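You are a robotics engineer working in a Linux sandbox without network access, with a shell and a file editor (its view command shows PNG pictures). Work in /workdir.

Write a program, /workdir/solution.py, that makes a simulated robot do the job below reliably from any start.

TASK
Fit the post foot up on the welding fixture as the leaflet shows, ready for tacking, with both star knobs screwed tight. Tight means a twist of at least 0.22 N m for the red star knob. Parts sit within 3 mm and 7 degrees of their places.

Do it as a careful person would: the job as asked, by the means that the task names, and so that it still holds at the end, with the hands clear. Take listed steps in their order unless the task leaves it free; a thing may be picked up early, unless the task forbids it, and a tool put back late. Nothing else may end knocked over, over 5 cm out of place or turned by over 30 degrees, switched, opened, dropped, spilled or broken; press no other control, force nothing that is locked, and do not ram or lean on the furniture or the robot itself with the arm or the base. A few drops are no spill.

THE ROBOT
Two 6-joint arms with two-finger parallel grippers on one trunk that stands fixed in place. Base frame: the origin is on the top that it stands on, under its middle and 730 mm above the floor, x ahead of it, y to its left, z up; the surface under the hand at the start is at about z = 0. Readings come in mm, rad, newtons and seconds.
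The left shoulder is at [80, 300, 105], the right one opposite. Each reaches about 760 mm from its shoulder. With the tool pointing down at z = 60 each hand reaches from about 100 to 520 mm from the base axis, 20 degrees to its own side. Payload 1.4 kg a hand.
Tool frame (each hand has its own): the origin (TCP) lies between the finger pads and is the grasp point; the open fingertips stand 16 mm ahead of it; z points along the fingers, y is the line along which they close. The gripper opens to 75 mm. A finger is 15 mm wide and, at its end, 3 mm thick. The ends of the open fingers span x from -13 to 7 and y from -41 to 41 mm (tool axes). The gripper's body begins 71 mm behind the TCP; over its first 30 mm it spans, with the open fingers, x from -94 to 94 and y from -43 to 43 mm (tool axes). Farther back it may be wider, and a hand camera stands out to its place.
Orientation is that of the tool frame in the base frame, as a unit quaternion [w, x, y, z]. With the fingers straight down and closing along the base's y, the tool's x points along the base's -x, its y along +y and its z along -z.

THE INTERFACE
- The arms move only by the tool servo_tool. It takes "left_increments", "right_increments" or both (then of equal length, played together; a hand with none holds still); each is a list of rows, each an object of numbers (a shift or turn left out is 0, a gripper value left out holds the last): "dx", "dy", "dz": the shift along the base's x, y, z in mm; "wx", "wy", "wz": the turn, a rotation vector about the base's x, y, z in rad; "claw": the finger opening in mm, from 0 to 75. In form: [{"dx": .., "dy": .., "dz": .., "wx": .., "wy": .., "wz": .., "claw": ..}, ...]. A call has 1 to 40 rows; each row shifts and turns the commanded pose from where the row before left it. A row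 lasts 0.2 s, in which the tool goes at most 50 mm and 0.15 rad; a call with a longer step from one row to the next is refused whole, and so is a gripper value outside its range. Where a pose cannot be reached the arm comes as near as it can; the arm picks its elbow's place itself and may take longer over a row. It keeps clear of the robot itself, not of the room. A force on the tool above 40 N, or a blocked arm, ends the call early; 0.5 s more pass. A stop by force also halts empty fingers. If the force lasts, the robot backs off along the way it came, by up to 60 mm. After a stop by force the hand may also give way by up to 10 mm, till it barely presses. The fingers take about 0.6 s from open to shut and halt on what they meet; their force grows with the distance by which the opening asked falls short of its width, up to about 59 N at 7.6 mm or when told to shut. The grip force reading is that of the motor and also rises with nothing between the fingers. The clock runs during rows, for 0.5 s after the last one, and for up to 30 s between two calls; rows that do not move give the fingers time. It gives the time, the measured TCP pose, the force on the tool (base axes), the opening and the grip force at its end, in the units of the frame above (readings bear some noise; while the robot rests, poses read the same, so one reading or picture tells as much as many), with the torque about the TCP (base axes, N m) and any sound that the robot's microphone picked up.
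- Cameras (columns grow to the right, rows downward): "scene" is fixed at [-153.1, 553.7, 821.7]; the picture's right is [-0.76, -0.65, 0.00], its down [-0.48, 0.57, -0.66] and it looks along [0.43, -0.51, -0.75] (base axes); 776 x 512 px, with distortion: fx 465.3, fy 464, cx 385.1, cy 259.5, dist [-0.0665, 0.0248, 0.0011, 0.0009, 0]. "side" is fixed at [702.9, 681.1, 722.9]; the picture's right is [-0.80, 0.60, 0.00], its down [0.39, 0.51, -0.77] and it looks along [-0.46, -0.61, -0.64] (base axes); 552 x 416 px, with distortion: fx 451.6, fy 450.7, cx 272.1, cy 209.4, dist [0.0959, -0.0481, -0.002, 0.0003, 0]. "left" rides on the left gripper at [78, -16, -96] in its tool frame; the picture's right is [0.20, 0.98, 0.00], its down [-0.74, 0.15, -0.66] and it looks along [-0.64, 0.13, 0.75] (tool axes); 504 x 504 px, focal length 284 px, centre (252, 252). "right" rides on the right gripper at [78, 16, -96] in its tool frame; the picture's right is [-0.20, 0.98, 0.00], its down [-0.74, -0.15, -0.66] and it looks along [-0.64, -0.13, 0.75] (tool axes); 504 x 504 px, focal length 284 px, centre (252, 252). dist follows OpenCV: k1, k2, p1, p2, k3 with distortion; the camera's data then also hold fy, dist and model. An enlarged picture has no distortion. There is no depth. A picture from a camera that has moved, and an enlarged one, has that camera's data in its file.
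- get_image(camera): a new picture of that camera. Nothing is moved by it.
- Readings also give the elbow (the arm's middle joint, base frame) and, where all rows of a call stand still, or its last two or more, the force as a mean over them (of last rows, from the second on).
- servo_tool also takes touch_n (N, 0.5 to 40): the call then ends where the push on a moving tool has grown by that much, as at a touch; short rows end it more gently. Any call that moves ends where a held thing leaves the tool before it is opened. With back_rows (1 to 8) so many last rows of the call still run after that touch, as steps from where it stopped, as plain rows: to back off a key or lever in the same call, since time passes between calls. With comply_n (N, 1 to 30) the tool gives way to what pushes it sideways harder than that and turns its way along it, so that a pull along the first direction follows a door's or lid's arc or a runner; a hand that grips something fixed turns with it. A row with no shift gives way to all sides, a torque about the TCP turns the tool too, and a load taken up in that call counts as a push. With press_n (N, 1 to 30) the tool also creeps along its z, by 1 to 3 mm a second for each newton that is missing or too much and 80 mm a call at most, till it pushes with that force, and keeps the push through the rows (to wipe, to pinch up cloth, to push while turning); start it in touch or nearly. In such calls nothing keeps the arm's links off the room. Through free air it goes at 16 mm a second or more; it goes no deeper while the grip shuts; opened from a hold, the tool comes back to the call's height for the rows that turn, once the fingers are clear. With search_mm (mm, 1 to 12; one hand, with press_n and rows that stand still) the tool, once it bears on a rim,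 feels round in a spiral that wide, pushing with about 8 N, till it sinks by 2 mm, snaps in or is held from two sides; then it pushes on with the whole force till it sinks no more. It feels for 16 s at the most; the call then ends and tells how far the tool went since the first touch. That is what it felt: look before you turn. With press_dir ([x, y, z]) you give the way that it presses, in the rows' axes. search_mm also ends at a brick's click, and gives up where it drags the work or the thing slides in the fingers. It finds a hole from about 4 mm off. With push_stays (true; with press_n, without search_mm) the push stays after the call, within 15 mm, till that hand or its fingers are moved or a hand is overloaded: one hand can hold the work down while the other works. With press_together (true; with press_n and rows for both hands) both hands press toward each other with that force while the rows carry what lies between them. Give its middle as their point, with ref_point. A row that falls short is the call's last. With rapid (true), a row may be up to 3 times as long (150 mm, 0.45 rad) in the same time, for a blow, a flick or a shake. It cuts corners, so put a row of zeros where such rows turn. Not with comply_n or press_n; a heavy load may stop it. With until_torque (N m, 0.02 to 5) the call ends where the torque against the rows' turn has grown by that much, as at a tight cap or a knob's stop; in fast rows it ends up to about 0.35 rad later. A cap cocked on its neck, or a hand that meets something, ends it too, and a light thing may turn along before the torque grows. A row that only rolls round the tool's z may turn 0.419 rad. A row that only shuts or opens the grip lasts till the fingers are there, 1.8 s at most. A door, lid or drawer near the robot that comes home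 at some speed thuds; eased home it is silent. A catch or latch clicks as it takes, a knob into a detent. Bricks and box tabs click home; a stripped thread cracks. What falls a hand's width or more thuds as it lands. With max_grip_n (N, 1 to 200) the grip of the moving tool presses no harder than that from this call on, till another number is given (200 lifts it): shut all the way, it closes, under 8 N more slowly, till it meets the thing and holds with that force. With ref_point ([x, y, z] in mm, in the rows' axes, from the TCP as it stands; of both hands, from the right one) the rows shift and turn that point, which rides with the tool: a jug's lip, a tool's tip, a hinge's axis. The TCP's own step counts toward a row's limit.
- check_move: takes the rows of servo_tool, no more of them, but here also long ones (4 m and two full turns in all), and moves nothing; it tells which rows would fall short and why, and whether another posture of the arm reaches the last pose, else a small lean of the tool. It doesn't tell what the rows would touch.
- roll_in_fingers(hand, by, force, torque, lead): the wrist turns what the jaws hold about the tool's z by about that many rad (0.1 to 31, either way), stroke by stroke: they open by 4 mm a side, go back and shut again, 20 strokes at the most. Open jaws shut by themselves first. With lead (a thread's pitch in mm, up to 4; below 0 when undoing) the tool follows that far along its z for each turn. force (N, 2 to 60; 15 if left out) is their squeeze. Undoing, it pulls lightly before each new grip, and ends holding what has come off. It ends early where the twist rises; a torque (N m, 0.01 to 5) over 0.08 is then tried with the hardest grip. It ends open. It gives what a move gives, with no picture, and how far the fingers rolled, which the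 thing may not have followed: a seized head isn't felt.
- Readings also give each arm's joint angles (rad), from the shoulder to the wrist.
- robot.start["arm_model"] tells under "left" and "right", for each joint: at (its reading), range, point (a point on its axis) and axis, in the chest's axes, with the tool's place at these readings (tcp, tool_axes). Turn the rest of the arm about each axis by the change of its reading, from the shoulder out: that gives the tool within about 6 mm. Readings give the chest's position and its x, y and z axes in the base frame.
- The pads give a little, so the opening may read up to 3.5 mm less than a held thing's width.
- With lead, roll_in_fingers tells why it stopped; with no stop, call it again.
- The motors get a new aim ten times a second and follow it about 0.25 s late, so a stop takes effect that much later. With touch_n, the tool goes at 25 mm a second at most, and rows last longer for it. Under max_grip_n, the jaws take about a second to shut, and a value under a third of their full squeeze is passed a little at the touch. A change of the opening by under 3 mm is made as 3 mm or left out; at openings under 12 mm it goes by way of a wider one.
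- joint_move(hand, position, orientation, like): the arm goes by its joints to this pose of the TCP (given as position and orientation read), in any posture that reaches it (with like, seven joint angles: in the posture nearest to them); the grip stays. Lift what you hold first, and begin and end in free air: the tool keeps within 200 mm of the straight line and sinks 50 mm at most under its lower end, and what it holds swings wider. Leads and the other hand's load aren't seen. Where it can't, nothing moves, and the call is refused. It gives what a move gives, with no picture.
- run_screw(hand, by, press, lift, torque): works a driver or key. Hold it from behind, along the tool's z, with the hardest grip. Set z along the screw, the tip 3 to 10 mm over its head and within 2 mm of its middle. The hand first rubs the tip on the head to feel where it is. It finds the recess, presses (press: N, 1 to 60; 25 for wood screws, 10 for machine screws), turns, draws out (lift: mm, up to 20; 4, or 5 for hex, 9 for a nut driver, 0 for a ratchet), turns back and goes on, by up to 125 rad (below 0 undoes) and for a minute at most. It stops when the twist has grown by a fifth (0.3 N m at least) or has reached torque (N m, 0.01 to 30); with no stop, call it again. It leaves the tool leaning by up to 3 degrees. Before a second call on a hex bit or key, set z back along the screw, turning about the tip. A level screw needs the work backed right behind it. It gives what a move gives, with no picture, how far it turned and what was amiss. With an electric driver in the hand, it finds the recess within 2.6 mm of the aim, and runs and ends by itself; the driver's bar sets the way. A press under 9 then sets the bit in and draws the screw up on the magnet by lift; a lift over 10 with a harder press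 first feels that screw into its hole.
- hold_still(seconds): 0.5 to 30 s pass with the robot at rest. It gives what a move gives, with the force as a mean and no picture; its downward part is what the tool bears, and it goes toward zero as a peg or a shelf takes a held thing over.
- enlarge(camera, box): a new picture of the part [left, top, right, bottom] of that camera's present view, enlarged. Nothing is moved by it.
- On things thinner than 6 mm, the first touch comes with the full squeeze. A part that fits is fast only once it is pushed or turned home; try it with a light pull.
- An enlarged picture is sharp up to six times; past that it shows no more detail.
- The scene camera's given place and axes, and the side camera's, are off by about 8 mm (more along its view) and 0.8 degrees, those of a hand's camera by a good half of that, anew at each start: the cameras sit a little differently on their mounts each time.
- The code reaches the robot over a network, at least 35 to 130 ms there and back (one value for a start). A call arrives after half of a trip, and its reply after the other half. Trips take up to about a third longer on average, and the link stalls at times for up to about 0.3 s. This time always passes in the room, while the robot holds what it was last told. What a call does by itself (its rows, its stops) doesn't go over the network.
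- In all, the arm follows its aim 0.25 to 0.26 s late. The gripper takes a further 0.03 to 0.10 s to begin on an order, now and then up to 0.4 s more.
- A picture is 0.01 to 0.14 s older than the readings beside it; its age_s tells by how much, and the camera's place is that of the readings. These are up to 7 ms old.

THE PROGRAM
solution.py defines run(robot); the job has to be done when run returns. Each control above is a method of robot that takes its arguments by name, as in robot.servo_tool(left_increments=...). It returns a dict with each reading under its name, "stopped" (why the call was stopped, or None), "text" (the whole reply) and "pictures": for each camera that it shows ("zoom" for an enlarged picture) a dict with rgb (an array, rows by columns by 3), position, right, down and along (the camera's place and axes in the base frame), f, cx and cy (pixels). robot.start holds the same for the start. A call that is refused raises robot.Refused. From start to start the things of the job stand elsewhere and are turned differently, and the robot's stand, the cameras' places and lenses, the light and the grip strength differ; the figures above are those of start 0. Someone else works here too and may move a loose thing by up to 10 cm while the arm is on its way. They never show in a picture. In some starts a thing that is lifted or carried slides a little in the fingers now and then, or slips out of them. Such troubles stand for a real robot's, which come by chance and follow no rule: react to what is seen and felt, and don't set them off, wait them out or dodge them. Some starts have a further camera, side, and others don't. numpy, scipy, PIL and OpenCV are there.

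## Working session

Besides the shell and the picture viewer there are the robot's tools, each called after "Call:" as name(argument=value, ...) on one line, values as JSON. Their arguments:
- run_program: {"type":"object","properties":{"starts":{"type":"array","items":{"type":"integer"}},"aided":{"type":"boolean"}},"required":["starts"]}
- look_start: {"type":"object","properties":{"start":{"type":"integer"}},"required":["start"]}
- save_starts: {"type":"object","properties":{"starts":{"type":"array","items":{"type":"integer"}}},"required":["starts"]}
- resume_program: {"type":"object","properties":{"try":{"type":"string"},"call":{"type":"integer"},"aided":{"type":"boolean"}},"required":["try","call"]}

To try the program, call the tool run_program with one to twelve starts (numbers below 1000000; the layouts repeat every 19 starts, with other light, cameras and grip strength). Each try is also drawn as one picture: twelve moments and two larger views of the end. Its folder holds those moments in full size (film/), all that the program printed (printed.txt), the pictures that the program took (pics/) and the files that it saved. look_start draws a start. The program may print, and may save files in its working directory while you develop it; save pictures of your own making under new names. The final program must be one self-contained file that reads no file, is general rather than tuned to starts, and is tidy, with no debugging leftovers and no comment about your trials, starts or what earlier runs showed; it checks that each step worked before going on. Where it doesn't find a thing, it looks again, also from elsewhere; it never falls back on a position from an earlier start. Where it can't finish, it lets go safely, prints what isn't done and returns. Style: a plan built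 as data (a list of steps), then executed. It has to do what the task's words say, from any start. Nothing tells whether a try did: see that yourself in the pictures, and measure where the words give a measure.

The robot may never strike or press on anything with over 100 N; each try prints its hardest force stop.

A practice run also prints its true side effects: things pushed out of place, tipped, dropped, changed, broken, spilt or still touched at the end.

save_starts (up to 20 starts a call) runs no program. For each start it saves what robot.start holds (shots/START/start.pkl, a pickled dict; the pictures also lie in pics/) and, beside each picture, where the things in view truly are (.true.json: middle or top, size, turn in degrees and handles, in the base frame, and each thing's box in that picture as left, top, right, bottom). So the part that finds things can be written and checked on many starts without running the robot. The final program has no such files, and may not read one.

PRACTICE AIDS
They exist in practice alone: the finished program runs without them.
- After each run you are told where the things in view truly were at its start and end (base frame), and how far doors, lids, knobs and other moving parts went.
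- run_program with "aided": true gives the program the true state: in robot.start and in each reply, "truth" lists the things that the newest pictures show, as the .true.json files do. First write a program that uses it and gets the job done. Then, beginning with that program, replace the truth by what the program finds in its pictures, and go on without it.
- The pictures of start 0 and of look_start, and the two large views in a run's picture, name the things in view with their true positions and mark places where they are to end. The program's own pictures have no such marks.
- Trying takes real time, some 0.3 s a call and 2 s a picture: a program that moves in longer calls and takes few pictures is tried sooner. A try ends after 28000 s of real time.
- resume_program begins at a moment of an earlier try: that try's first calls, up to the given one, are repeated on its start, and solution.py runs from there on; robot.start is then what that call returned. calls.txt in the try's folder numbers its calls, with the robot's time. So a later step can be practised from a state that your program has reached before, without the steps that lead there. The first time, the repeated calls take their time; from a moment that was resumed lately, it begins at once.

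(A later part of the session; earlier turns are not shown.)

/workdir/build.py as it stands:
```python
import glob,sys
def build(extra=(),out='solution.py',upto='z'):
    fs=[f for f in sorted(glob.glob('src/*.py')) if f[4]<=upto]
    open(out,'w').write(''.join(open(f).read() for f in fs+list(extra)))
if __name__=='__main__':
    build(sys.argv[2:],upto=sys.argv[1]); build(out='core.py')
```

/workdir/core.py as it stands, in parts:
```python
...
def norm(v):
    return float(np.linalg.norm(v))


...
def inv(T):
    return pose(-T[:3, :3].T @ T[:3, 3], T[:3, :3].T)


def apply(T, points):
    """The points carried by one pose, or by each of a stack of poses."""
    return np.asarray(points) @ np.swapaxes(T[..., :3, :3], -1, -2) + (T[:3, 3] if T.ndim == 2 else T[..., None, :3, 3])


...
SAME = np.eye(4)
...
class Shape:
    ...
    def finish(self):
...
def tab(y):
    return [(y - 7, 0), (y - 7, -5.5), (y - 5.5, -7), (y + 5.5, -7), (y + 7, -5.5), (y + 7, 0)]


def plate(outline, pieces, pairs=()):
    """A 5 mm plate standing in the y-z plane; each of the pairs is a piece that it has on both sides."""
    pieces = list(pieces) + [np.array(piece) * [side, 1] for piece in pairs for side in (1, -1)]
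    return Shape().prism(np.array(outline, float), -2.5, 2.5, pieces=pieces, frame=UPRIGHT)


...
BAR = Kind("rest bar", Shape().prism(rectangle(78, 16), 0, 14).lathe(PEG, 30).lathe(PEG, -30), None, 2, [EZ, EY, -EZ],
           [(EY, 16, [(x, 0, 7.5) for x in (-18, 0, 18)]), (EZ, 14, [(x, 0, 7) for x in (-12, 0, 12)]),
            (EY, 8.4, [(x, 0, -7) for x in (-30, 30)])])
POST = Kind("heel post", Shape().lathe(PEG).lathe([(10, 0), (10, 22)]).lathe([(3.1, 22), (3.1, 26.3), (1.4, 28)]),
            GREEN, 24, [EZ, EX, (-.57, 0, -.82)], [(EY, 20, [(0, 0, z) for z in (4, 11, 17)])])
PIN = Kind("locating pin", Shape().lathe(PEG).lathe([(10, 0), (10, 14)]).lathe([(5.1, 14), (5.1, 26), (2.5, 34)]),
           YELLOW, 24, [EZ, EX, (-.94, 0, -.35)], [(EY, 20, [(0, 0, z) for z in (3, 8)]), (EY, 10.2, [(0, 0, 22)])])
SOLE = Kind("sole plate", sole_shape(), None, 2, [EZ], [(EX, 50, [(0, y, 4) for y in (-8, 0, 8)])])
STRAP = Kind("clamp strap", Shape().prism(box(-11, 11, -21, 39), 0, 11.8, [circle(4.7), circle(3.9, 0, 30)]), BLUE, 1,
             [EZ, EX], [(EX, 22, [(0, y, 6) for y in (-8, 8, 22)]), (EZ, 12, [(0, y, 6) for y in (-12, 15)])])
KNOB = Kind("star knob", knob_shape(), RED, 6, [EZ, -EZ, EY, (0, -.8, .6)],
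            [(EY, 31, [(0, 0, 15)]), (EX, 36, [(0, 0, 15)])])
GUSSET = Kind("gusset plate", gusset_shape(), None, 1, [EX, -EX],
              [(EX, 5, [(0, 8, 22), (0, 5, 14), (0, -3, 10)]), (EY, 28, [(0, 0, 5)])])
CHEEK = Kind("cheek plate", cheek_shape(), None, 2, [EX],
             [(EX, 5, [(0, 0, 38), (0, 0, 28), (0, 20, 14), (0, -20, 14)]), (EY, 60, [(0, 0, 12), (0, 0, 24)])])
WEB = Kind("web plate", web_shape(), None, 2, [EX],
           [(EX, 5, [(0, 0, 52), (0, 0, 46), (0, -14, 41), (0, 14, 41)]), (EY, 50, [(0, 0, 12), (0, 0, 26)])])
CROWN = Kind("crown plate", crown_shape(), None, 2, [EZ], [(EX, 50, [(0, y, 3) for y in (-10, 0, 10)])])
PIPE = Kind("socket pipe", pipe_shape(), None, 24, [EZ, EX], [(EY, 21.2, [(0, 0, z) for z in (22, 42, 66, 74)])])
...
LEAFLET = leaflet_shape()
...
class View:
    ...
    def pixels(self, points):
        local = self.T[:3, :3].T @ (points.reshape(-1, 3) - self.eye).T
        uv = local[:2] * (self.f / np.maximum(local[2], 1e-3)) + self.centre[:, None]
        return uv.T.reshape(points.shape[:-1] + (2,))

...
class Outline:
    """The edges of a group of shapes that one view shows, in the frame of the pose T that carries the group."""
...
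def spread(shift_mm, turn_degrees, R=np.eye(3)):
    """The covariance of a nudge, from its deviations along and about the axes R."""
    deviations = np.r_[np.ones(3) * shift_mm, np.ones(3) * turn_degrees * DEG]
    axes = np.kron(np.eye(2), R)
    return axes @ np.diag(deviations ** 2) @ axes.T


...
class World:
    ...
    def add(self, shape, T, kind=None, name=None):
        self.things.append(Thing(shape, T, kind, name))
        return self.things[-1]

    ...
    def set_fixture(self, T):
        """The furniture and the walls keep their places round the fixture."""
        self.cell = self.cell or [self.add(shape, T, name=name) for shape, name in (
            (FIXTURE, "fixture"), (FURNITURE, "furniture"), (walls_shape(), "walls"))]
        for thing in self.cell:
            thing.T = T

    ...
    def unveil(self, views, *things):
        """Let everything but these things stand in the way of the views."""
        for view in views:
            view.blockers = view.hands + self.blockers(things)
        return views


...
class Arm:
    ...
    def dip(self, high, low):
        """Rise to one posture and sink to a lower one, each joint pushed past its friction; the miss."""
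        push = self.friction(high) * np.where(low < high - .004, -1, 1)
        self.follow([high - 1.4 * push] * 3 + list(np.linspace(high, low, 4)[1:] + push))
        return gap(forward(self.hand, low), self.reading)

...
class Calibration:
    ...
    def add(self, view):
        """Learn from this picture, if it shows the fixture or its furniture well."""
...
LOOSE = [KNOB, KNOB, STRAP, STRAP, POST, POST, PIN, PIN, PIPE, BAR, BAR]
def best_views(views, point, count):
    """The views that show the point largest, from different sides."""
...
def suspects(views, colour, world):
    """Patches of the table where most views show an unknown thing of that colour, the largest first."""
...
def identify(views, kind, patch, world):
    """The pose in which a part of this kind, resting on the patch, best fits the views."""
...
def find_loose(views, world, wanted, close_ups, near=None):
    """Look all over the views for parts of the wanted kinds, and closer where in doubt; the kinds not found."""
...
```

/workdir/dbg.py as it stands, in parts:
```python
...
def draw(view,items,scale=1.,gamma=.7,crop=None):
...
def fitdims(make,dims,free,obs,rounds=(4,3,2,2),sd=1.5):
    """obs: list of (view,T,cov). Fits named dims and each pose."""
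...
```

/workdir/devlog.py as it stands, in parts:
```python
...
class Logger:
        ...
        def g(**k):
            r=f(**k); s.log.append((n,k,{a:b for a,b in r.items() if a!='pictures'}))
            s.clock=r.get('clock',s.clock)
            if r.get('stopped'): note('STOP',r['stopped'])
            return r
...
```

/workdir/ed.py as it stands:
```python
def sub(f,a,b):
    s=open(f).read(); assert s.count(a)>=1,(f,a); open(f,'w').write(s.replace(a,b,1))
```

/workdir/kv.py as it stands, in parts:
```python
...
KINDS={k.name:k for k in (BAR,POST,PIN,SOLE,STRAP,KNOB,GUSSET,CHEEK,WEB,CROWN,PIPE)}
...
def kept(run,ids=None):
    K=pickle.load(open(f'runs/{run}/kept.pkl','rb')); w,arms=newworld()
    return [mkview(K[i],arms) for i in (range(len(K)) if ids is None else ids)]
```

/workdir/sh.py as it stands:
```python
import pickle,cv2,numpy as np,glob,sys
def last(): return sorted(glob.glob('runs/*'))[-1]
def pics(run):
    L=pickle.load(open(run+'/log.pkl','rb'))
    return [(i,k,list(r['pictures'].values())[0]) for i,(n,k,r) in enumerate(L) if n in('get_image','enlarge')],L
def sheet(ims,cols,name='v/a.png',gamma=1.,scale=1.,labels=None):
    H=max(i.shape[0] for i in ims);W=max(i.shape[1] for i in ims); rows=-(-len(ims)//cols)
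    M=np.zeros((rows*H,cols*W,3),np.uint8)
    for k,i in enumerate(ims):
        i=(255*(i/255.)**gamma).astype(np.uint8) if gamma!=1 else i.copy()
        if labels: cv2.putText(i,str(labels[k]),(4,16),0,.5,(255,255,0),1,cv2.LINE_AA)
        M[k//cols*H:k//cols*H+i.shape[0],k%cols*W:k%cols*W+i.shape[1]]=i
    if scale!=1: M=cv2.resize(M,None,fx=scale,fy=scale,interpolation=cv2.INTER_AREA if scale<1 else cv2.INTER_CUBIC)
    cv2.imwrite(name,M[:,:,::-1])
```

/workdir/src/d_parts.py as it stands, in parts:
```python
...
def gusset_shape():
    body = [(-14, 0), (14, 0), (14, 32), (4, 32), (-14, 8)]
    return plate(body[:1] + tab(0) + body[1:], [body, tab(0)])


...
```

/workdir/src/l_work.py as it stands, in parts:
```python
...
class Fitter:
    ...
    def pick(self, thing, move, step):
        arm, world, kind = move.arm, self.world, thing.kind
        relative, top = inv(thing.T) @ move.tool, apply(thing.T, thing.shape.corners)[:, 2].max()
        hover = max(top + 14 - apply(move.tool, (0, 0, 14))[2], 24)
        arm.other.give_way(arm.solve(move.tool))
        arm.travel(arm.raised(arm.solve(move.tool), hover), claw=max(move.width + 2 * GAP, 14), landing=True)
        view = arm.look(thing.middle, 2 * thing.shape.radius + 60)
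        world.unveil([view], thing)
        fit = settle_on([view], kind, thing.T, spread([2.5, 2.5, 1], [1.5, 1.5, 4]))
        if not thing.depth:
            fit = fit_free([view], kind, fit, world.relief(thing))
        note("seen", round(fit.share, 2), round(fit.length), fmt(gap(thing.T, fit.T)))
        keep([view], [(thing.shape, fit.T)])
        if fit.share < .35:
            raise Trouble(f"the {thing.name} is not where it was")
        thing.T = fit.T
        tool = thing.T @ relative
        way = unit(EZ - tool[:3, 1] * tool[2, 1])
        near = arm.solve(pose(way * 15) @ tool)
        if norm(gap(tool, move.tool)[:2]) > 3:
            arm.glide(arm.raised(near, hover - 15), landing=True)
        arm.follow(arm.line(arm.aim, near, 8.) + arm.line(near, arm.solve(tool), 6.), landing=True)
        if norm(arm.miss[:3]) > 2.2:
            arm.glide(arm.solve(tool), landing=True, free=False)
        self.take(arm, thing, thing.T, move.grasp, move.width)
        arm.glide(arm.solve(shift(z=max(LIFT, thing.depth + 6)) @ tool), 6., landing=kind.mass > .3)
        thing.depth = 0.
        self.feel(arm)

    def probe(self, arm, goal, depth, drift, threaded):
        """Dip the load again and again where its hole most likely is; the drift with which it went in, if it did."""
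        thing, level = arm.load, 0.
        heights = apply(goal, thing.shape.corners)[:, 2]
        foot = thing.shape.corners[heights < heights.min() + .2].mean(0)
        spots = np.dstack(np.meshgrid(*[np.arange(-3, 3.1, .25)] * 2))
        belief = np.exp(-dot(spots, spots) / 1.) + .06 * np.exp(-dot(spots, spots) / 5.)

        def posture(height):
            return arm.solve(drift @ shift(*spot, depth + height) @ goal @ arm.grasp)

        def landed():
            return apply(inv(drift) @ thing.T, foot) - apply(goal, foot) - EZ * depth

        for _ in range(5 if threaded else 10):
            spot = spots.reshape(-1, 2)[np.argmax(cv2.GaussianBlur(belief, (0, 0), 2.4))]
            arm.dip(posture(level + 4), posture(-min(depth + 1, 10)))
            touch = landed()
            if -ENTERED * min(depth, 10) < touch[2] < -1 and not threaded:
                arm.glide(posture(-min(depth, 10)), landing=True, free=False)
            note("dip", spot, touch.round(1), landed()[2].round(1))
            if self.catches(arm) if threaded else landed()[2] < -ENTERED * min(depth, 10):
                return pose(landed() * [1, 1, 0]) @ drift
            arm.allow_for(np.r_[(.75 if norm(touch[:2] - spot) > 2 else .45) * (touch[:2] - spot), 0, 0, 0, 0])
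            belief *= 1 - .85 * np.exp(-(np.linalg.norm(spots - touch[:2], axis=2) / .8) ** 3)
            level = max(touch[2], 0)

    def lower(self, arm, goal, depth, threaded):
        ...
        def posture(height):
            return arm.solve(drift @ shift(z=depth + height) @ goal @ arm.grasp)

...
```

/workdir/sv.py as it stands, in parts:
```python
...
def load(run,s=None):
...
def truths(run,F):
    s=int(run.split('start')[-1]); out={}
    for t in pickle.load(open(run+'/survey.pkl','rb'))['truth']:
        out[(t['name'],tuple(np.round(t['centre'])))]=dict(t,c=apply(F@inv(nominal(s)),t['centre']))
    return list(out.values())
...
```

View /workdir/v/a.png

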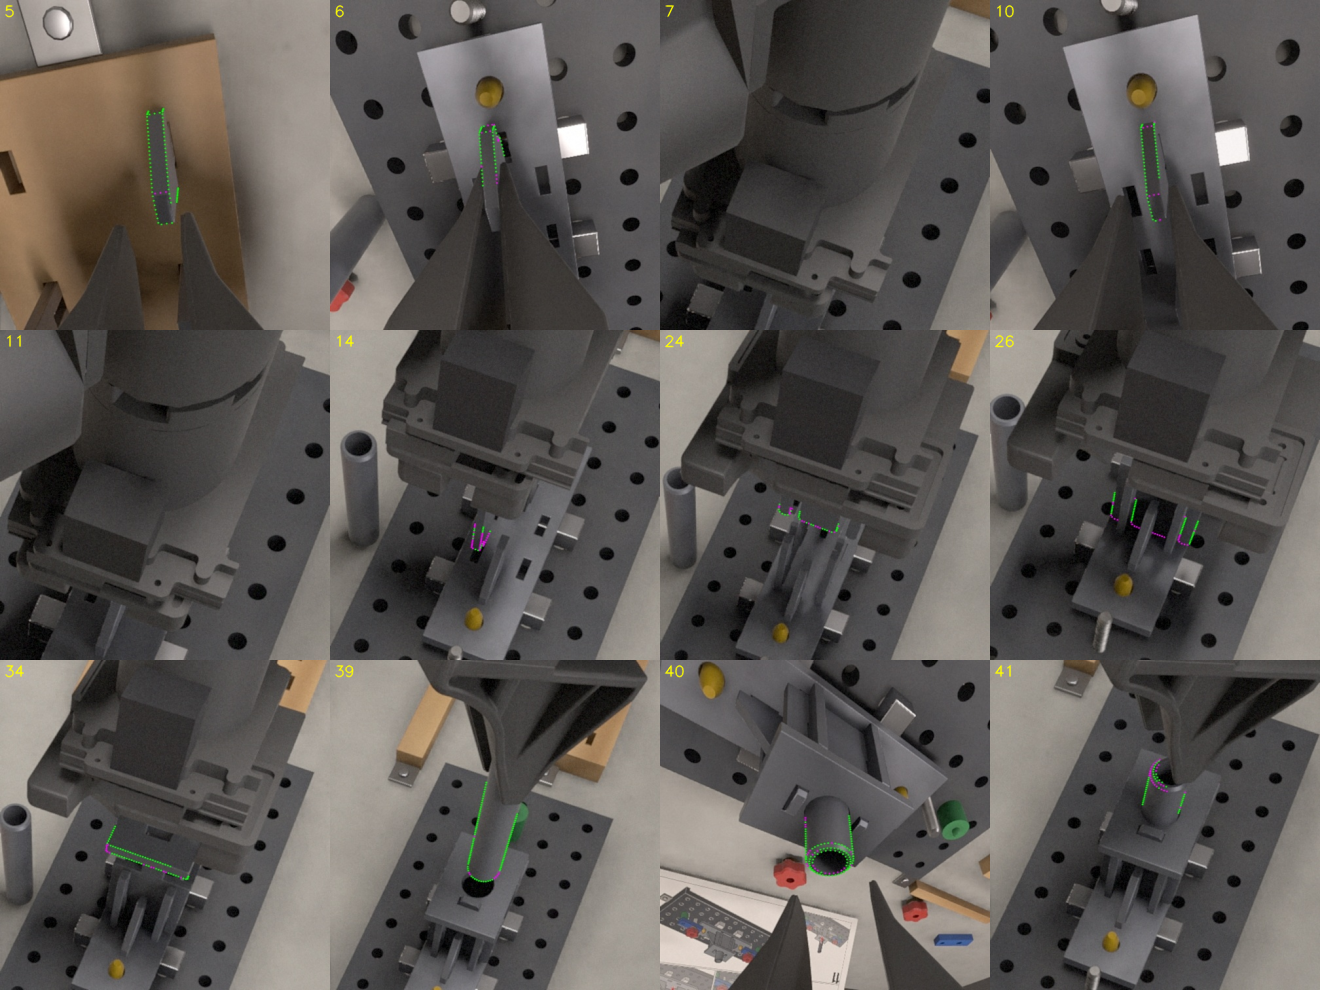

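```bash
cd /workdir && cat kv.py; sed -n 1,200p dbg.py | grep -n "def " ; grep -n "def fitdims" -A32 dbg.py; cat sv.py; cat f1.py
```

```text
from dbg import *
KINDS={k.name:k for k in (BAR,POST,PIN,SOLE,STRAP,KNOB,GUSSET,CHEEK,WEB,CROWN,PIPE)}
class R0: start=pickle.load(open('shots/0/start.pkl','rb'))
def mkview(d,arms,key='jpg'):
    T=d['T']; v=View(dict(rgb=cv2.imdecode(d[key],1),f=d['f'],cx=d['c'][0]+.5,cy=d['c'][1]+.5,position=T[:3,3],right=T[:3,0],down=T[:3,1],along=T[:3,2]))
    a=arms[d['hand']=='right']
    if 'errors' in d: a.set_errors(d['errors'][0]); a.other.set_errors(d['errors'][1])
    a.q,a.other.q,a.opening,a.other.opening=d['q'],d['oq'],d['op'],d['oop']
    v.arm=a; v.q=d['q']; v.hands=v.blockers=a.blockers()+a.other.blockers(6); v.d=d; return v
def newworld():
    w=World(); arms=[Arm(R0,h,w) for h in SIDE]; arms[0].other,arms[1].other=arms[1],arms[0]; return w,arms
def kept(run,ids=None):
    K=pickle.load(open(f'runs/{run}/kept.pkl','rb')); w,arms=newworld()
    return [mkview(K[i],arms) for i in (range(len(K)) if ids is None else ids)]
4:def draw(view,items,scale=1.,gamma=.7,crop=None):
18:def fmt(d): return str(np.r_[d[:3],np.degrees(d[3:])].round(2))
19:def fitdims(make,dims,free,obs,rounds=(4,3,2,2),sd=1.5):
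19:def fitdims(make,dims,free,obs,rounds=(4,3,2,2),sd=1.5):
20-    """obs: list of (view,T,cov). Fits named dims and each pose."""
21-    dims=dict(dims); Ts=[o[1] for o in obs]; d0=dict(dims)
22-    for reach in rounds:
23-        sh=make(**dims); var=[make(**{**dims,k:dims[k]+1e-3}) for k in free]
24-        n=len(free); N=n+6*len(obs); rows=[]
25-        for i,(v,T0,cov,*rest) in enumerate(obs):
26-            T=Ts[i]; eye=apply(inv(T),v.eye); E=sh.edges(eye)
27-            keep=v.sees(apply(T,E[:,:3]+.35*E[:,6:9]),[(sh,T,0.)]+v.blockers)
28-            o=Outline.__new__(Outline); o.view=v;o.points=E[keep,:3];o.steps=E[keep,3:6];o.stride=1
29-            uv,nr,l=o.project(T); J=np.zeros((len(uv),N)); J[:,n+6*i:n+6*i+6]=o.jacobian(T,nr)
30-            for k,s2 in enumerate(var):
31-                E2=s2.edges(eye)
32-                if len(E2)==len(E): J[:,k]=dot(v.pixels(apply(T,E2[keep,:3]))-uv,nr)/1e-3
33-            rows.append((J,l,*v.peaks(uv,nr,reach)))
34-        J,l,off,w=(np.concatenate(x) for x in zip(*rows))
35-        P=np.zeros((N,N));pull=np.zeros(N);P[:n,:n]=np.eye(n)/sd**2; pull[:n]=[d0[k]-dims[k] for k in free]
36-        for i,(v,T0,cov,*rest) in enumerate(obs):
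37-            s=slice(n+6*i,n+6*i+6);P[s,s]=np.linalg.inv(cov);pull[s]=gap(Ts[i],rest[0] if rest else T0)
38-        d=np.zeros(N)
39-        for width in np.geomspace(reach/2,max(.7,reach/4),6):
40-            miss=off-(J@d)[:,None]; lk=w*np.exp(-.5*(miss/width)**2)
41-            wt=lk.sum(1)/(lk.sum(1)+.25)*l/30/.25; mean=(lk*miss).sum(1)/(lk.sum(1)+1e-9)
42-            H=J.T@(J*wt[:,None])+P; d+=np.linalg.solve(H,J.T@(wt*mean)+P@(pull-d))
43-        for k,name in enumerate(free): dims[name]+=d[k]
44-        Ts=[nudge(T,d[n+6*i:n+6*i+6]) for i,T in enumerate(Ts)]
45-    s=np.sqrt(np.diag(np.linalg.inv(H)))
46-    print(' '.join(f'{k}={dims[k]:.2f}({s[i]:.2f})' for i,k in enumerate(free)))
47-    return dims,Ts
from dbg import *
def load(run,s=None):
    D=pickle.load(open(run+'/survey.pkl','rb')); s=int(run.split('start')[-1])%19
    class R: start=pickle.load(open(f'shots/{s}/start.pkl','rb'))
    world=World(); arms=[Arm(R,h,world) for h in SIDE]; arms[0].other,arms[1].other=arms[1],arms[0]
    for a,e in zip(arms,D['errors']): a.set_errors(e)
    V=[]
    for d in D['views']:
        v=View(d['pic']); a=arms[d['hand']=='right']; a.q=d['q']; a.other.q=d['oq']; a.opening=d['opening']; v.arm=a; v.q=d['q']; v.opening=d['opening']; v.T=a.tool()@a.mount; v.hands=v.blockers=a.blockers()+a.other.blockers(6); V.append(v)
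    D['truth']={(t['name'],tuple(np.round(t['middle']))):t for t in D['truth'] if 'middle' in t}
    return D,V,world,arms
def mosaic(V,F,z,x0,x1,y0,y1,res):
    x,y=np.meshgrid(np.arange(x1,x0,-res),np.arange(y1,y0,-res),indexing='ij'); P=apply(F,np.dstack([x,y,0*x+z-DECK]).reshape(-1,3))
    best=np.zeros(len(P)); out=np.zeros((len(P),3),np.uint8)
    for v in V:
        uv=v.pixels(P); d=P-v.eye; w=v.covers(P)*(uv[:,1]<215)*(-d[:,2]/np.linalg.norm(d,axis=1))**4
        m=w>best; best[m]=w[m]; out[m]=sample(v.rgb,uv[m])
    return out.reshape(x.shape+(3,))
CY={0:-330,1:-330,8:-330,2:-430,5:-430,6:-430,9:-430,11:-430,3:-80,10:-80,14:-80,16:-80,17:-80,4:-180,18:-180,7:-230,12:-230,13:-230,15:-230}
def nominal(s): s%=19; return shift({3:250,16:200}.get(s,300)+5,CY[s]+265,DECK)
def truths(run,F):
    s=int(run.split('start')[-1]); out={}
    for t in pickle.load(open(run+'/survey.pkl','rb'))['truth']:
        out[(t['name'],tuple(np.round(t['centre'])))]=dict(t,c=apply(F@inv(nominal(s)),t['centre']))
    return list(out.values())
def runs(n): return sorted(glob.glob(f'runs/{n:03d}_*'),key=lambda r:int(r.split('start')[1]))
from sv import *
import core,time
core.VERBOSE=int(sys.argv[2]) if len(sys.argv)>2 else 0
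for s in eval(sys.argv[1]):
    run=f'runs/014_start{s}'; D,V,w,arms=load(run); V=V[:-6]; w.set_fixture(D['F']); t=time.time()
    f=find_leaflet(V,w); w.add(LEAFLET,f.T,name='leaflet'); print(s,'leaflet',round(f.share,2),fmt(gap(SAME,inv(w.fixture)@f.T)),end=' ')
    m=find_racked(V,w); print([round(t.merit,2) for t in w.things if t.kind],round(time.time()-t,1))
    m=find_loose(V,w,m+LOOSE); out=[]
    T=truths(run,D['F'])
    for th in w.things:
        if th.kind in LOOSE:
            c=[t for t in T if th.name in t['name']]; t0=min(c,key=lambda t:norm(t['c']-th.middle)) if c else None
            top=apply(th.T,th.shape.corners)[:,2].max(); tilt=np.degrees(np.arccos(np.clip(th.T[2,2],-1,1)))
            e=norm((t0['c']-th.middle)[:2]) if t0 else -1
            bad=not t0 or e>2.5 or abs(top-t0['foot_top_z'][1])>2.5 or abs(tilt-t0['tilt'])>6
            out.append(f"{th.name.split()[-1]} {th.merit:.2f}"+(f" [e{e:.1f} top{top:.0f} tilt{tilt:.0f}"+(f" vs {t0['foot_top_z'][1]:.0f} {t0['tilt']}]" if t0 else "]") if bad else ''))
    print('   ',', '.join(out),'MISSING' if m else '',[k.name for k in m],round(time.time()-t,1))
    pickle.dump([(t.name,t.T) for t in w.things if t.kind or t.name=='leaflet'],open(run+'/found.pkl','wb'))
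```

```bash
cd /workdir && cat > d5.py <<'EOF'
from kv import *
def make(w=14,H=32,top=4,low=8):
    body=[(-w,0),(w,0),(w,H),(top,H),(-w,low)]
    return plate(body[:1]+tab(0)+body[1:],[body,tab(0)]).finish()
dims=dict(w=14,H=32,top=4,low=8)
obs=[];W=[]
for v in kept('032_start0',[3,4,10,13,15,18,20,21,23,25,28,30]):
    th=v.d['things']; gs=[T for n,T,h in th if n=='gusset plate']
    v.blockers=v.hands+[(KINDS[n].shape,T,0) for n,T,h in th if n in KINDS and n!='gusset plate']
    F=pickle.load(open('runs/032_start0/ckpt.pkl','rb'))[19][1]
    for n,T,d,s in F['things']:
        if n=='gusset plate' and any(norm(g[:3,3]-T[:3,3])<5 for g in gs):
            o=Outline(v,[(GUSSET.shape,SAME)],T)
            if len(o.points)>25: obs.append((v,T,spread([.5,.5,.15],[.3,.3,.5]))); W.append(v)
print(len(obs))
d,Ts=fitdims(make,dims,['w','H','top','low'],obs,rounds=(7,5,4,3,2))
sheet([draw(v,[(make(**d),t)],scale=2,crop=330) for v,t in zip(W,Ts)][:8],4)
EOF
python3 d5.py
```

```text
15
w=13.53(0.08) H=31.54(0.22) top=4.30(0.10) low=6.65(0.41)
```

View /workdir/v/a.png

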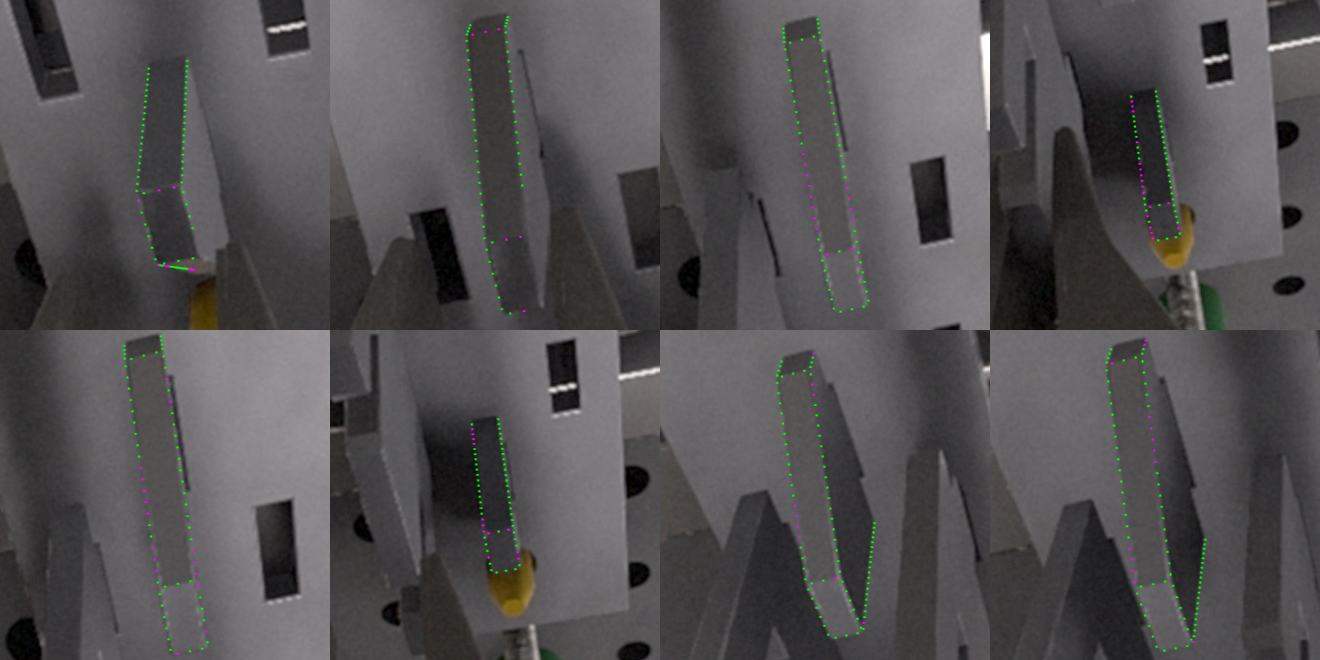

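```bash
cd /workdir && python3 - <<'EOF'
from ed import sub
sub('src/d_parts.py','(14, 32), (4, 32), (-14, 8)]','(14, 32), (4.3, 32), (-14, 7)]')
f='src/l_work.py'
sub(f,'''thing.T, spread([2.5, 2.5, 1], [1.5, 1.5, 4]))''','''thing.T, spread([2.5, 2.5, .6 if thing.depth else 1], [1.5, 1.5, 4]))''')
sub(f,'''thing, level = arm.load, 0.''','''thing, touches = arm.load, []''')
sub(f,'''            arm.dip(posture(level + 4), posture(-min(depth + 1, 10)))''','''            level = np.median(touches) if touches else 0
            arm.dip(posture(max(level, 0) + 4), posture(-min(depth + 1, 10)))''')
sub(f,'''< touch[2] < -1 and not threaded:''','''< touch[2] < min(level, 0) - 1 and not threaded:''')
sub(f,'''            level = max(touch[2], 0)
''','''            touches.append(touch[2])
''')
sub('f1.py','m=find_loose(V,w,m+LOOSE)','m=find_loose(V,w,m+LOOSE,lambda *a:[])')
sub('f1.py',"    pickle.dump([(t.name","    if 0: pickle.dump([(t.name")
EOF
python3 build.py z; (python3 f1.py "(0,3,5,7,8,9)" > /tmp/a.txt 2>&1 &  python3 f1.py "(10,11,13,15,16,17)" > /tmp/b.txt 2>&1; wait); cat /tmp/a.txt /tmp/b.txt | cut -c1-330
```

```text
0 leaflet 0.82 [214.19 -29.5  -20.31  -0.46   1.     2.74] [0.75, 0.69, 0.67, 0.67, 0.71, 0.61, 0.67, 0.6] 4.8
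    knob 0.65 [e-1.0 top22 tilt0], knob 0.57 [e-1.0 top22 tilt0], strap 0.76, strap 0.81, post 0.66, post 0.58, pin 0.57, pin 0.65, bar 0.68 MISSING ['socket pipe', 'rest bar'] 114.4
3 leaflet 0.83 [240.14  84.24 -22.19   0.04   0.54   3.95] [0.59, 0.74, 0.67, 0.71, 0.73, 0.63, 0.67, 0.7] 3.8
    knob 0.77 [e-1.0 top25 tilt1], knob 0.75 [e-1.0 top22 tilt0], strap 0.75, strap 0.85, post 0.67, post 0.54, pin 0.47, pin 0.60, bar 0.66 MISSING ['socket pipe', 'rest bar'] 122.0
5 leaflet 0.78 [255.61 -34.3  -24.36   0.14   0.93   0.17] [0.74, 0.73, 0.69, 0.59, 0.61, 0.66, 0.59, 0.6] 4.3
    knob 0.61 [e-1.0 top18 tilt0], knob 0.68 [e-1.0 top22 tilt0], strap 0.66, strap 0.77, post 0.66, post 0.62, pin 0.51, pin 0.46, pipe 0.70 MISSING ['rest bar', 'rest bar'] 84.0
7 leaflet 0.8 [249.07  36.07 -21.61   0.41   1.91   4.4 ] [0.69, 0.78, 0.75, 0.67, 0.71, 0.67, 0.69, 0.76] 4.3
    knob 0.69 [e-1.0 top22 tilt0], knob 0.65 [e-1.0 top22 tilt0], strap 0.81, strap 0.70 [e3.2 top9 tilt1 vs 12 0], post 0.72, post 0.75, pin 0.57, pin 0.50, bar 0.73, bar 0.72, pipe 0.67  [] 43.2
8 leaflet 0.84 [259.11  31.54 -22.1    0.39   0.79  -2.77] [0.76, 0.69, 0.68, 0.7, 0.71, 0.6, 0.69, 0.72] 4.4
    knob 0.71 [e-1.0 top22 tilt0], knob 0.66 [e-1.0 top22 tilt0], strap 0.91, strap 0.83, post 0.80, post 0.74, pin 0.71, pin 0.74, bar 0.76, bar 0.74, pipe 0.68  [] 43.1
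9 leaflet 0.71 [274.52  11.43 -23.87   0.11   1.12  -0.97] [0.65, 0.73, 0.62, 0.64, 0.64, 0.63, 0.64, 0.64] 4.0
    knob 0.70 [e-1.0 top22 tilt0], knob 0.66 [e-1.0 top22 tilt0], strap 0.72, strap 0.88, post 0.66, post 0.68, pin 0.61, pin 0.64, bar 0.79, pipe 0.77 MISSING ['rest bar'] 86.0
10 leaflet 0.81 [251.94  -9.89 -20.04   0.27   1.17   1.97] [0.75, 0.77, 0.74, 0.75, 0.76, 0.62, 0.71, 0.81] 5.0
    knob 0.66 [e-1.0 top22 tilt0], knob 0.65 [e-1.0 top22 tilt0], strap 0.82, strap 0.92, post 0.77, post 0.68, pin 0.57, pin 0.62 MISSING ['socket pipe', 'rest bar', 'rest bar'] 114.3
11 leaflet 0.76 [259.68  -3.41 -21.28  -0.22   0.92   0.72] [0.77, 0.79, 0.7, 0.66, 0.74, 0.67, 0.64, 0.7] 4.4
    knob 0.70 [e-1.0 top24 tilt0], knob 0.78 [e-1.0 top22 tilt0], strap 0.92, strap 0.90, post 0.69, post 0.61, pin 0.61 [e1.1 top19 tilt90 vs 24 90], pin 0.70, pipe 0.88 MISSING ['rest bar', 'rest bar'] 94.9
13 leaflet 0.78 [ 204.96 -130.61  -22.54    0.31    2.81    8.34] [0.71, 0.73, 0.65, 0.68, 0.76, 0.6, 0.74, 0.69] 4.8
    knob 0.63 [e-1.0 top22 tilt0], knob 0.83 [e-1.0 top22 tilt0], strap 0.93, strap 0.90, post 0.67 [e1.1 top19 tilt90 vs 22 90], post 0.63, pin 0.71, pin 0.57, bar 0.70, bar 0.71, pipe 0.69  [] 45.9
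15 leaflet 0.78 [243.57 -44.81 -21.58  -0.3   -0.01  -7.74] [0.69, 0.68, 0.68, 0.63, 0.63, 0.63, 0.61, 0.56] 4.4
    knob 0.69 [e-1.0 top22 tilt0], knob 0.63 [e-1.0 top22 tilt0], strap 0.66 [e3.1 top12 tilt0 vs 12 0], strap 0.86, post 0.60 [e0.8 top19 tilt90 vs 22 90], post 0.77, pin 0.64 [e0.5 top19 tilt90 vs 24 90], pin 0.57, bar 0.67, pipe 0.69 MISSING ['rest bar'] 82.4
16 leaflet 0.72 [255.03 -29.58 -21.6    0.2    1.35   4.36] [0.69, 0.69, 0.64, 0.64, 0.71, 0.65, 0.64, 0.71] 4.0
    knob 0.74 [e-1.0 top22 tilt0], knob 0.61 [e-1.0 top22 tilt0], strap 0.82, strap 0.83, post 0.60, post 0.64, pin 0.57, pin 0.54, bar 0.68 MISSING ['socket pipe', 'rest bar'] 84.8
17 leaflet 0.77 [242.95  20.94 -24.02   0.78   1.31   0.73] [0.79, 0.7, 0.69, 0.7, 0.75, 0.65, 0.68, 0.73] 3.8
    knob 0.77 [e-1.0 top22 tilt0], knob 0.69 [e-1.0 top22 tilt0], strap 0.99, strap 0.88, post 0.72, post 0.74, pin 0.66, pin 0.68 MISSING ['socket pipe', 'rest bar', 'rest bar'] 97.9
```

```bash
cd /workdir && cat > f2.py <<'EOF'
from sv import *
import core,time
KINDS={k.name:k for k in (BAR,POST,PIN,SOLE,STRAP,KNOB,GUSSET,CHEEK,WEB,CROWN,PIPE)}
for s in eval(sys.argv[1]):
    run=f'runs/014_start{s}'; D,V,w,arms=load(run); V=V[:-6]; w.set_fixture(D['F']); t=time.time()
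    for n,T in pickle.load(open(run+'/found.pkl','rb')):
        if n=='leaflet': w.add(LEAFLET,T,name=n)
        elif KINDS[n] not in (BAR,PIPE): w.add(KINDS[n].shape,T,KINDS[n])
    T=[t for t in truths(run,D['F']) if 'bar' in t['name'] or 'pipe' in t['name']]
    P=suspects(V,None,w); out=[]; hit=set()
    for p in P[:14]:
        c=p.mean(0); m=[i for i,t in enumerate(T) if np.linalg.norm((p-t['c'])[:,:2],axis=1).min()<12]; hit|=set(m)
        out.append(f"{len(p)}"+(''.join(T[i]['name'].split()[-1]+f"/{T[i]['tilt']:.0f}/{norm((c-T[i]['c'])[:2]):.0f}" for i in m) if m else '@%d,%d'%tuple(apply(inv(w.fixture),c)[:2])))
    print(s,len(P),' '.join(out),'MISS',[(t['name'],apply(inv(w.fixture),t['c']).round()) for i,t in enumerate(T) if i not in hit],round(time.time()-t,1))
EOF
(python3 f2.py "(0,3,5,7,8,9)" > /tmp/a.txt 2>&1 &  python3 f2.py "(10,11,13,15,16,17)" > /tmp/b.txt 2>&1; wait); cat /tmp/a.txt /tmp/b.txt | cut -c1-330
```

```text
0 27 315bar/0/9 298bar/0/6 96@307,-242 67pipe/0/13 56@-330,4 33@-198,403 30@247,188 28@306,190 26@-215,450 23@120,-437 22@-210,-287 20@-313,-327 18@-212,-325 18@6,352 MISS [] 5.9
3 24 398bar/0/4 337@327,-136 222bar/6/7 71@-1,393 62@-5,300 39pipe/0/14 33@288,304 32@-23,365 32@120,-437 30@-275,-239 30@-159,-400 25@86,-233 24@4,347 22@-273,-129 MISS [] 5.6
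5 22 251bar/0/2 247bar/0/2 127pipe/0/7 82@-319,-97 82@309,-259 66@146,-269 59@86,-389 34@-321,-33 27@-279,-169 22@-299,111 22@307,180 20@356,-293 15@-323,217 14@85,-319 MISS [] 5.5
7 18 375bar/0/4 215bar/6/7 161pipe/0/6 119@-173,-559 99@327,-183 78@-224,-413 20@-343,-595 19@-212,-518 18@130,-346 16@232,236 15@95,-347 13@84,-307 11@4,286 10@84,-204 MISS [] 6.8
8 19 454bar/0/3 268bar/90/4 155@116,-336 125pipe/0/7 86@-333,-99 79@317,-188 74@-255,-134 37@344,243 36@23,-291 26@-205,410 25@-216,453 25@-26,-303 18@-259,454 11@-340,130 MISS [] 5.4
9 27 336bar/0/1 135pipe/0/4 114bar/178/13 58@298,233 39@92,-355 37@319,-206 32@265,-7 27@-36,-384 27@129,-353 22@-201,489 18@-304,225 18@149,-310 17@-207,545 17@263,-91 MISS [] 5.6
10 22 308bar/0/3 223@260,180 118bar/88/19 100@288,-223 80@-338,294 40@81,-226 29pipe/0/14 24@-6,350 23@-326,-121 22@94,-346 21@-250,-233 20@0,292 19@331,-244 13@145,-238 MISS [] 5.9
11 28 312bar/0/6 237bar/0/4 231@334,-224 173pipe/0/9 81@303,215 50@-318,98 49@91,-344 42@-264,368 24@85,-397 22@128,-350 18@-315,13 17@-324,225 17@4,294 16@-247,137 MISS [] 5.7
13 26 375bar/0/4 308bar/0/3 121@236,92 112@-2,360 85@307,-337 65pipe/0/11 50@26,-284 37@-202,248 32@-358,451 30@-257,355 29@-229,-241 29@-210,308 28@-268,-241 22@-360,372 MISS [] 6.1
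15 18 303bar/0/5 205@222,-197 126@267,-268 117pipe/0/5 84@-202,-373 56@-232,-424 48@-243,355 39@-1,287 26@-80,183 24@-254,-33 22@96,-353 21@-281,-82 21@291,166 17@127,-347 MISS [('rest bar', array([-42., 180.,  -8.]))] 6.4
16 15 331bar/0/8 196bar/0/10 144@305,191 99@4,363 88@330,-246 84pipe/0/4 53@-185,157 40@93,-350 21@-221,-240 20@417,-296 17@1,294 13@-229,-134 12@85,-234 12@127,-343 MISS [] 4.9
17 34 496bar/0/13 173bar/90/3 159pipe/0/5 99@-254,-201 81@-220,183 63@279,-197 52@83,-229 44@-345,-491 44@-31,-246 37@-1,297 37@91,-344 31@233,-158 30@129,-348 28@-195,-531 MISS [] 5.5
```

```bash
cd /workdir && cat p1.py; ls shots | tr '\n' ' '; cat > t1.py <<'EOF'
from sv import *
import json
for s in range(19):
    out={}
    for f in glob.glob(f'shots/{s}/pics/*.true.json'):
        J=json.load(open(f)); J=J if isinstance(J,list) else J.get('things',J)
        for t in J:
            if 'centre' in t: out[(t['name'],tuple(np.round(t['centre'])))]=t
    F=np.array([t['centre'] for t in out.values() if 'sole' in t['name']][0])-[115,-255,0]
    print(s,F[:2],' '.join(f"{t['name'].split()[-1]}({t['centre'][0]:.0f},{t['centre'][1]:.0f}"+(f",t{t['tilt']}" if t['tilt']>2 else '')+(f",z{t['foot_top_z'][0]:.0f}" if t['foot_top_z'][0]>1 else '')+')' for t in sorted(out.values(),key=lambda t:t['name']) if 'plate' not in t['name']))
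EOF
python3 t1.py; python3 - <<'EOF'
from sv import *
D,V,w,arms=load('runs/014_start15'); V=V[:-6]; w.set_fixture(D['F'])
P=apply(D['F'],(-42,180,-8)); ims=[]
for v in best_views(V,P,4):
    u=v.pixels(P).astype(int); c=cv2.getRectSubPix(v.rgb,(140,140),tuple(map(float,u))); ims.append(cv2.resize((255*(c/255.)**.7).astype(np.uint8),(336,336),interpolation=cv2.INTER_CUBIC))
sheet(ims,4)
EOF
```

```text
from sv import *
import core,time
KINDS={k.name:k for k in (BAR,POST,PIN,SOLE,STRAP,KNOB,GUSSET,CHEEK,WEB,CROWN,PIPE)}
def setup(s):
    run=f'runs/014_start{s}'; D,V,w,arms=load(run); w.set_fixture(D['F'])
    for n,T in pickle.load(open(run+'/found.pkl','rb')):
        w.add(LEAFLET,T,name=n) if n=='leaflet' else w.add(KINDS[n].shape,T,KINDS[n])
    return w,arms
def tilt(T): return int(np.degrees(np.arccos(np.clip(-T[2,2],-1,1)))*np.sign(-T[2,0]+1e-9))
def play(w,arms,th,step):
    goal=w.fixture@step.place; out=''
    for k in range(8):
        m=next_move(arms,w,th,goal,step.depth,bool(step.twist))
        if not np.isfinite(m.cost): th.holder=None; th.T=goal; return out+' NONE'
        a=m.arm; out+=f' {m.action[:4]}{a.hand[0].upper()}{tilt(m.tool)}'+(f'({m.cost:.1f})' if k==0 else '')
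        if m.action=='pick': th.holder=a; a.meant=m.grasp; a.width=m.width
        elif m.action=='hand_over': th.holder=a.other; a.other.meant,a.other.width=m.more
        else:
            th.T=m.tool@inv(a.meant); th.holder=None
            if m.action=='seat': return out
    return out+' LOOP'
if __name__=='__main__':
    t=time.time(); print({k.name:len(grasps(k)[0]) for k in KINDS.values()},round(time.time()-t,1))
    for s in eval(sys.argv[1]):
        w,arms=setup(s); t=time.time(); res=[]
        for step in PLAN:
            c=[th for th in w.things if th.kind is step.kind and not th.step]
            th=max(c,key=lambda th:(th.middle[1] if step.place[1,3]>0 else -th.middle[1]))
            res.append(step.kind.name.replace(' plate','').split()[-1]+play(w,arms,th,step)); th.step=step
        print(s,round(time.time()-t),'|'.join(res))
0 1 10 11 12 13 14 15 16 17 18 2 3 4 5 6 7 8 9 0 [305. -65.] strap(485,299) strap(163,111) post(397,32) post(364,427) pin(576,173) pin(150,321) bar(190,440) bar(99,24) pipe(402,-62)
1 [305. -65.] strap(427,91,t9) strap(446,-45) post(531,271) post(478,97) pin(181,-4) pin(333,117) bar(147,328) bar(140,105) pipe(449,-160)
2 [ 305. -165.] strap(185,-3) strap(136,124) post(427,279) post(104,40) pin(190,242) pin(398,336) bar(487,96) bar(140,-111) pipe(507,-164)
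3 [255. 185.] strap(332,541,t9) strap(125,408) post(470,588) post(412,513) pin(83,500) pin(423,564) bar(428,346) bar(160,554,t6) pipe(348,94)
4 [305.  85.] strap(167,271) strap(330,298,t4) post(165,341) post(226,415) pin(499,460) pin(311,600) bar(551,391) bar(571,318) pipe(466,102)
5 [ 305. -165.] strap(421,196,t8) strap(487,6) post(276,325) post(443,-76) pin(96,95) pin(88,-106) bar(381,300) bar(110,26) pipe(473,-139)
6 [ 305. -165.] strap(546,154) strap(135,68) post(445,240) post(423,-43) pin(233,220) pin(115,-43) bar(477,14) bar(393,39) pipe(486,-174)
7 [305.  35.] strap(473,448) strap(473,128) post(144,-10) post(213,164) pin(298,253,z7) pin(398,492) bar(371,559) bar(211,334,t6) pipe(472,53)
8 [305. -65.] strap(470,323) strap(490,46) post(104,112) post(394,408) pin(194,235) pin(387,190) bar(445,142,t90) bar(556,270) pipe(450,-173)
9 [ 305. -165.] strap(488,76) strap(454,201) post(111,-178) post(433,-160) pin(460,336) pin(112,107) bar(389,154,t178) bar(187,50) pipe(476,-223)
10 [305. 185.] strap(135,175) strap(544,513) post(452,240) post(491,635) pin(496,452) pin(507,249) bar(158,572) bar(270,379,t88) pipe(396,51)
11 [ 305. -165.] strap(153,322) strap(145,-31) post(442,-35) post(186,32) pin(404,281,t90) pin(500,-91) bar(124,139) bar(511,205) pipe(513,-156)
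12 [305.  35.] strap(479,187) strap(387,252,t18) post(211,33) post(424,131) pin(518,252) pin(473,51) bar(501,471) bar(298,522,t4) pipe(433,-7)
13 [305.  35.] strap(583,203) strap(139,77) post(360,225,t90) post(133,160) pin(566,361) pin(191,314) bar(380,537) bar(493,369) pipe(400,3)
14 [305. 185.] strap(470,360) strap(172,671) post(257,373) post(530,490) pin(433,612) pin(367,438) bar(388,688) bar(178,386) pipe(421,153)
15 [305.  35.] strap(468,278) strap(510,454) post(215,126) post(456,233,t90) pin(167,5) pin(227,244,t90) bar(363,529) bar(263,215,t4) pipe(430,-24)
16 [205. 185.] strap(498,428) strap(320,303) post(369,186) post(414,248) pin(401,447) pin(322,604) bar(51,458) bar(130,650) pipe(321,130)
17 [305. 185.] strap(139,421) strap(356,686) post(420,220) post(239,406) pin(501,477) pin(461,540) bar(372,396,t90) bar(487,335) pipe(472,201)
18 [305.  85.] strap(446,80) strap(155,346) post(461,247) post(489,141) pin(394,203) pin(168,433) bar(148,101) bar(165,239) pipe(469,-32)
```

View /workdir/v/a.png

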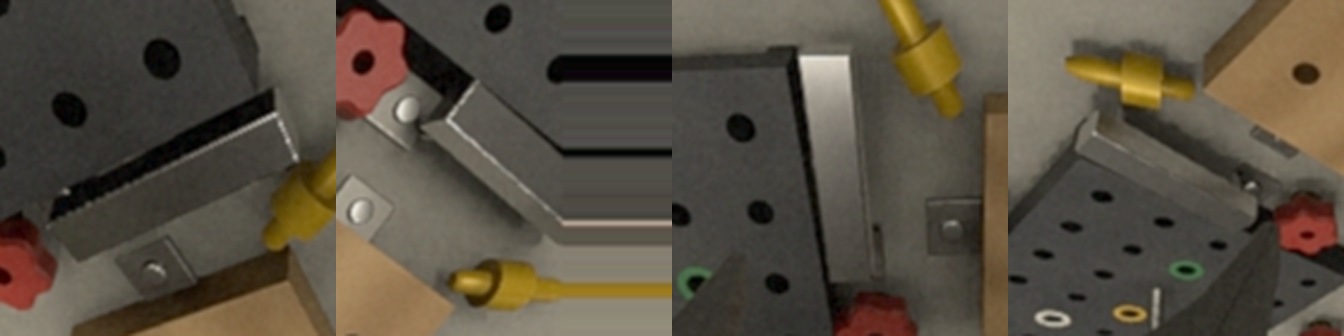

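```bash
cd /workdir && python3 - <<'EOF'
from ed import sub
sub('f2.py','''        out.append(f"{len(p)}"+''','''        if c[0]<35: continue
        f=[identify(w.unveil(V),k,p,w) for k in (BAR,PIPE)]
        out.append(f"| {f[0].merit:.2f} {f[1].merit:.2f} {len(p)}"+''')
sub('f2.py','P[:14]','P[:11]')
EOF
(python3 f2.py "(0,3,5,7,8,9)" > /tmp/a.txt 2>&1 &  python3 f2.py "(10,11,13,15,16,17)" > /tmp/b.txt 2>&1; wait); cat /tmp/a.txt /tmp/b.txt | cut -c1-330
```

```text
0 27 | 0.64 0.44 315bar/0/9 | 0.68 0.50 298bar/0/6 | 0.29 0.24 96@307,-242 | -0.09 0.58 67pipe/0/13 | -0.14 -0.08 33@-198,403 | 0.11 -0.07 30@247,188 | 0.19 0.07 28@306,190 | -0.25 0.04 26@-215,450 | -0.40 -0.30 23@120,-437 | 0.09 -0.18 22@-210,-287 MISS [] 33.7
3 24 | 0.66 0.50 398bar/0/4 | 0.25 0.15 337@327,-136 | 0.63 0.11 222bar/6/7 | 0.01 -0.32 71@-1,393 | -0.12 -0.05 62@-5,300 | -0.06 0.64 39pipe/0/14 | 0.03 -0.30 33@288,304 | 0.02 -0.14 32@-23,365 | -0.37 -0.34 32@120,-437 | -0.09 -0.49 30@-159,-400 MISS [] 48.6
5 22 | 0.46 0.29 251bar/0/2 | 0.65 0.18 247bar/0/2 | 0.08 0.70 127pipe/0/7 | 0.21 0.18 82@309,-259 | 0.14 -0.37 66@146,-269 | -0.05 -0.39 59@86,-389 | -0.09 -0.13 22@307,180 MISS [] 29.4
7 18 | 0.73 0.50 375bar/0/4 | 0.72 -0.05 215bar/6/7 | 0.02 0.67 161pipe/0/6 | -0.19 -0.17 119@-173,-559 | 0.17 0.07 99@327,-183 | 0.01 -0.08 78@-224,-413 | -0.38 -0.33 19@-212,-518 | -0.28 -0.42 18@130,-346 | 0.03 -0.23 16@232,236 | -0.05 -0.25 15@95,-347 MISS [] 43.7
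8 19 | 0.76 0.50 454bar/0/3 | 0.74 0.38 268bar/90/4 | 0.04 -0.26 155@116,-336 | -0.05 0.67 125pipe/0/7 | 0.07 0.05 79@317,-188 | -0.09 -0.25 74@-255,-134 | 0.17 0.08 37@344,243 | -0.22 -0.21 36@23,-291 | -0.03 -0.08 26@-205,410 | -0.10 -0.05 25@-216,453 MISS [] 42.6
9 27 | 0.79 0.54 336bar/0/1 | 0.00 0.77 135pipe/0/4 | 0.37 0.10 114bar/178/13 | 0.25 0.18 58@298,233 | 0.13 0.09 39@92,-355 | -0.06 -0.12 37@319,-206 | 0.09 0.10 32@265,-7 | -0.05 -0.22 27@-36,-384 | -0.03 -0.14 27@129,-353 | 0.04 0.21 22@-201,489 MISS [] 42.8
10 22 | 0.59 0.36 308bar/0/3 | 0.57 0.46 223@260,180 | 0.46 0.14 118bar/88/19 | 0.15 0.39 100@288,-223 | 0.05 -0.25 40@81,-226 | -0.14 0.65 29pipe/0/14 | -0.16 -0.37 24@-6,350 | 0.01 -0.13 22@94,-346 | -0.22 -0.26 21@-250,-233 MISS [] 44.1
11 28 | 0.65 0.43 312bar/0/6 | 0.48 0.31 237bar/0/4 | 0.25 -0.05 231@334,-224 | 0.18 0.88 173pipe/0/9 | 0.25 0.16 81@303,215 | -0.05 -0.06 49@91,-344 | -0.18 -0.30 24@85,-397 | -0.02 -0.05 22@128,-350 MISS [] 37.1
13 26 | 0.70 0.51 375bar/0/4 | 0.71 0.29 308bar/0/3 | 0.05 -0.09 121@236,92 | 0.12 -0.03 112@-2,360 | 0.13 0.08 85@307,-337 | -0.11 0.69 65pipe/0/11 | 0.06 -0.14 50@26,-284 | 0.27 0.53 37@-202,248 | -0.21 -0.19 30@-257,355 | -0.07 -0.14 29@-229,-241 MISS [] 40.4
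15 18 | 0.67 0.40 303bar/0/5 | 0.42 0.37 205@222,-197 | 0.26 0.02 126@267,-268 | -0.04 0.69 117pipe/0/5 | 0.25 0.36 84@-202,-373 | 0.06 0.18 56@-232,-424 | -0.03 -0.18 48@-243,355 | -0.20 -0.03 39@-1,287 | 0.35 -0.26 26@-80,183 | -0.24 -0.22 24@-254,-33 | 0.01 -0.39 22@96,-353 MISS [('rest bar', array([-42., 180.,  -8.]))] 45.7
16 15 | 0.68 0.37 196bar/0/10 | -0.11 0.18 144@305,191 | 0.04 -0.16 99@4,363 | 0.20 0.09 88@330,-246 | -0.12 0.48 84pipe/0/4 | -0.04 -0.36 40@93,-350 | -0.06 -0.12 20@417,-296 | -0.16 -0.16 17@1,294 MISS [] 34.2
17 34 | 0.57 0.44 496bar/0/13 | 0.63 0.09 173bar/90/3 | -0.10 0.59 159pipe/0/5 | -0.05 -0.13 99@-254,-201 | -0.20 -0.37 81@-220,183 | 0.23 0.04 63@279,-197 | -0.10 -0.18 52@83,-229 | -0.27 -0.10 44@-31,-246 | 0.04 -0.22 37@-1,297 | 0.01 -0.18 37@91,-344 MISS [] 40.5
```

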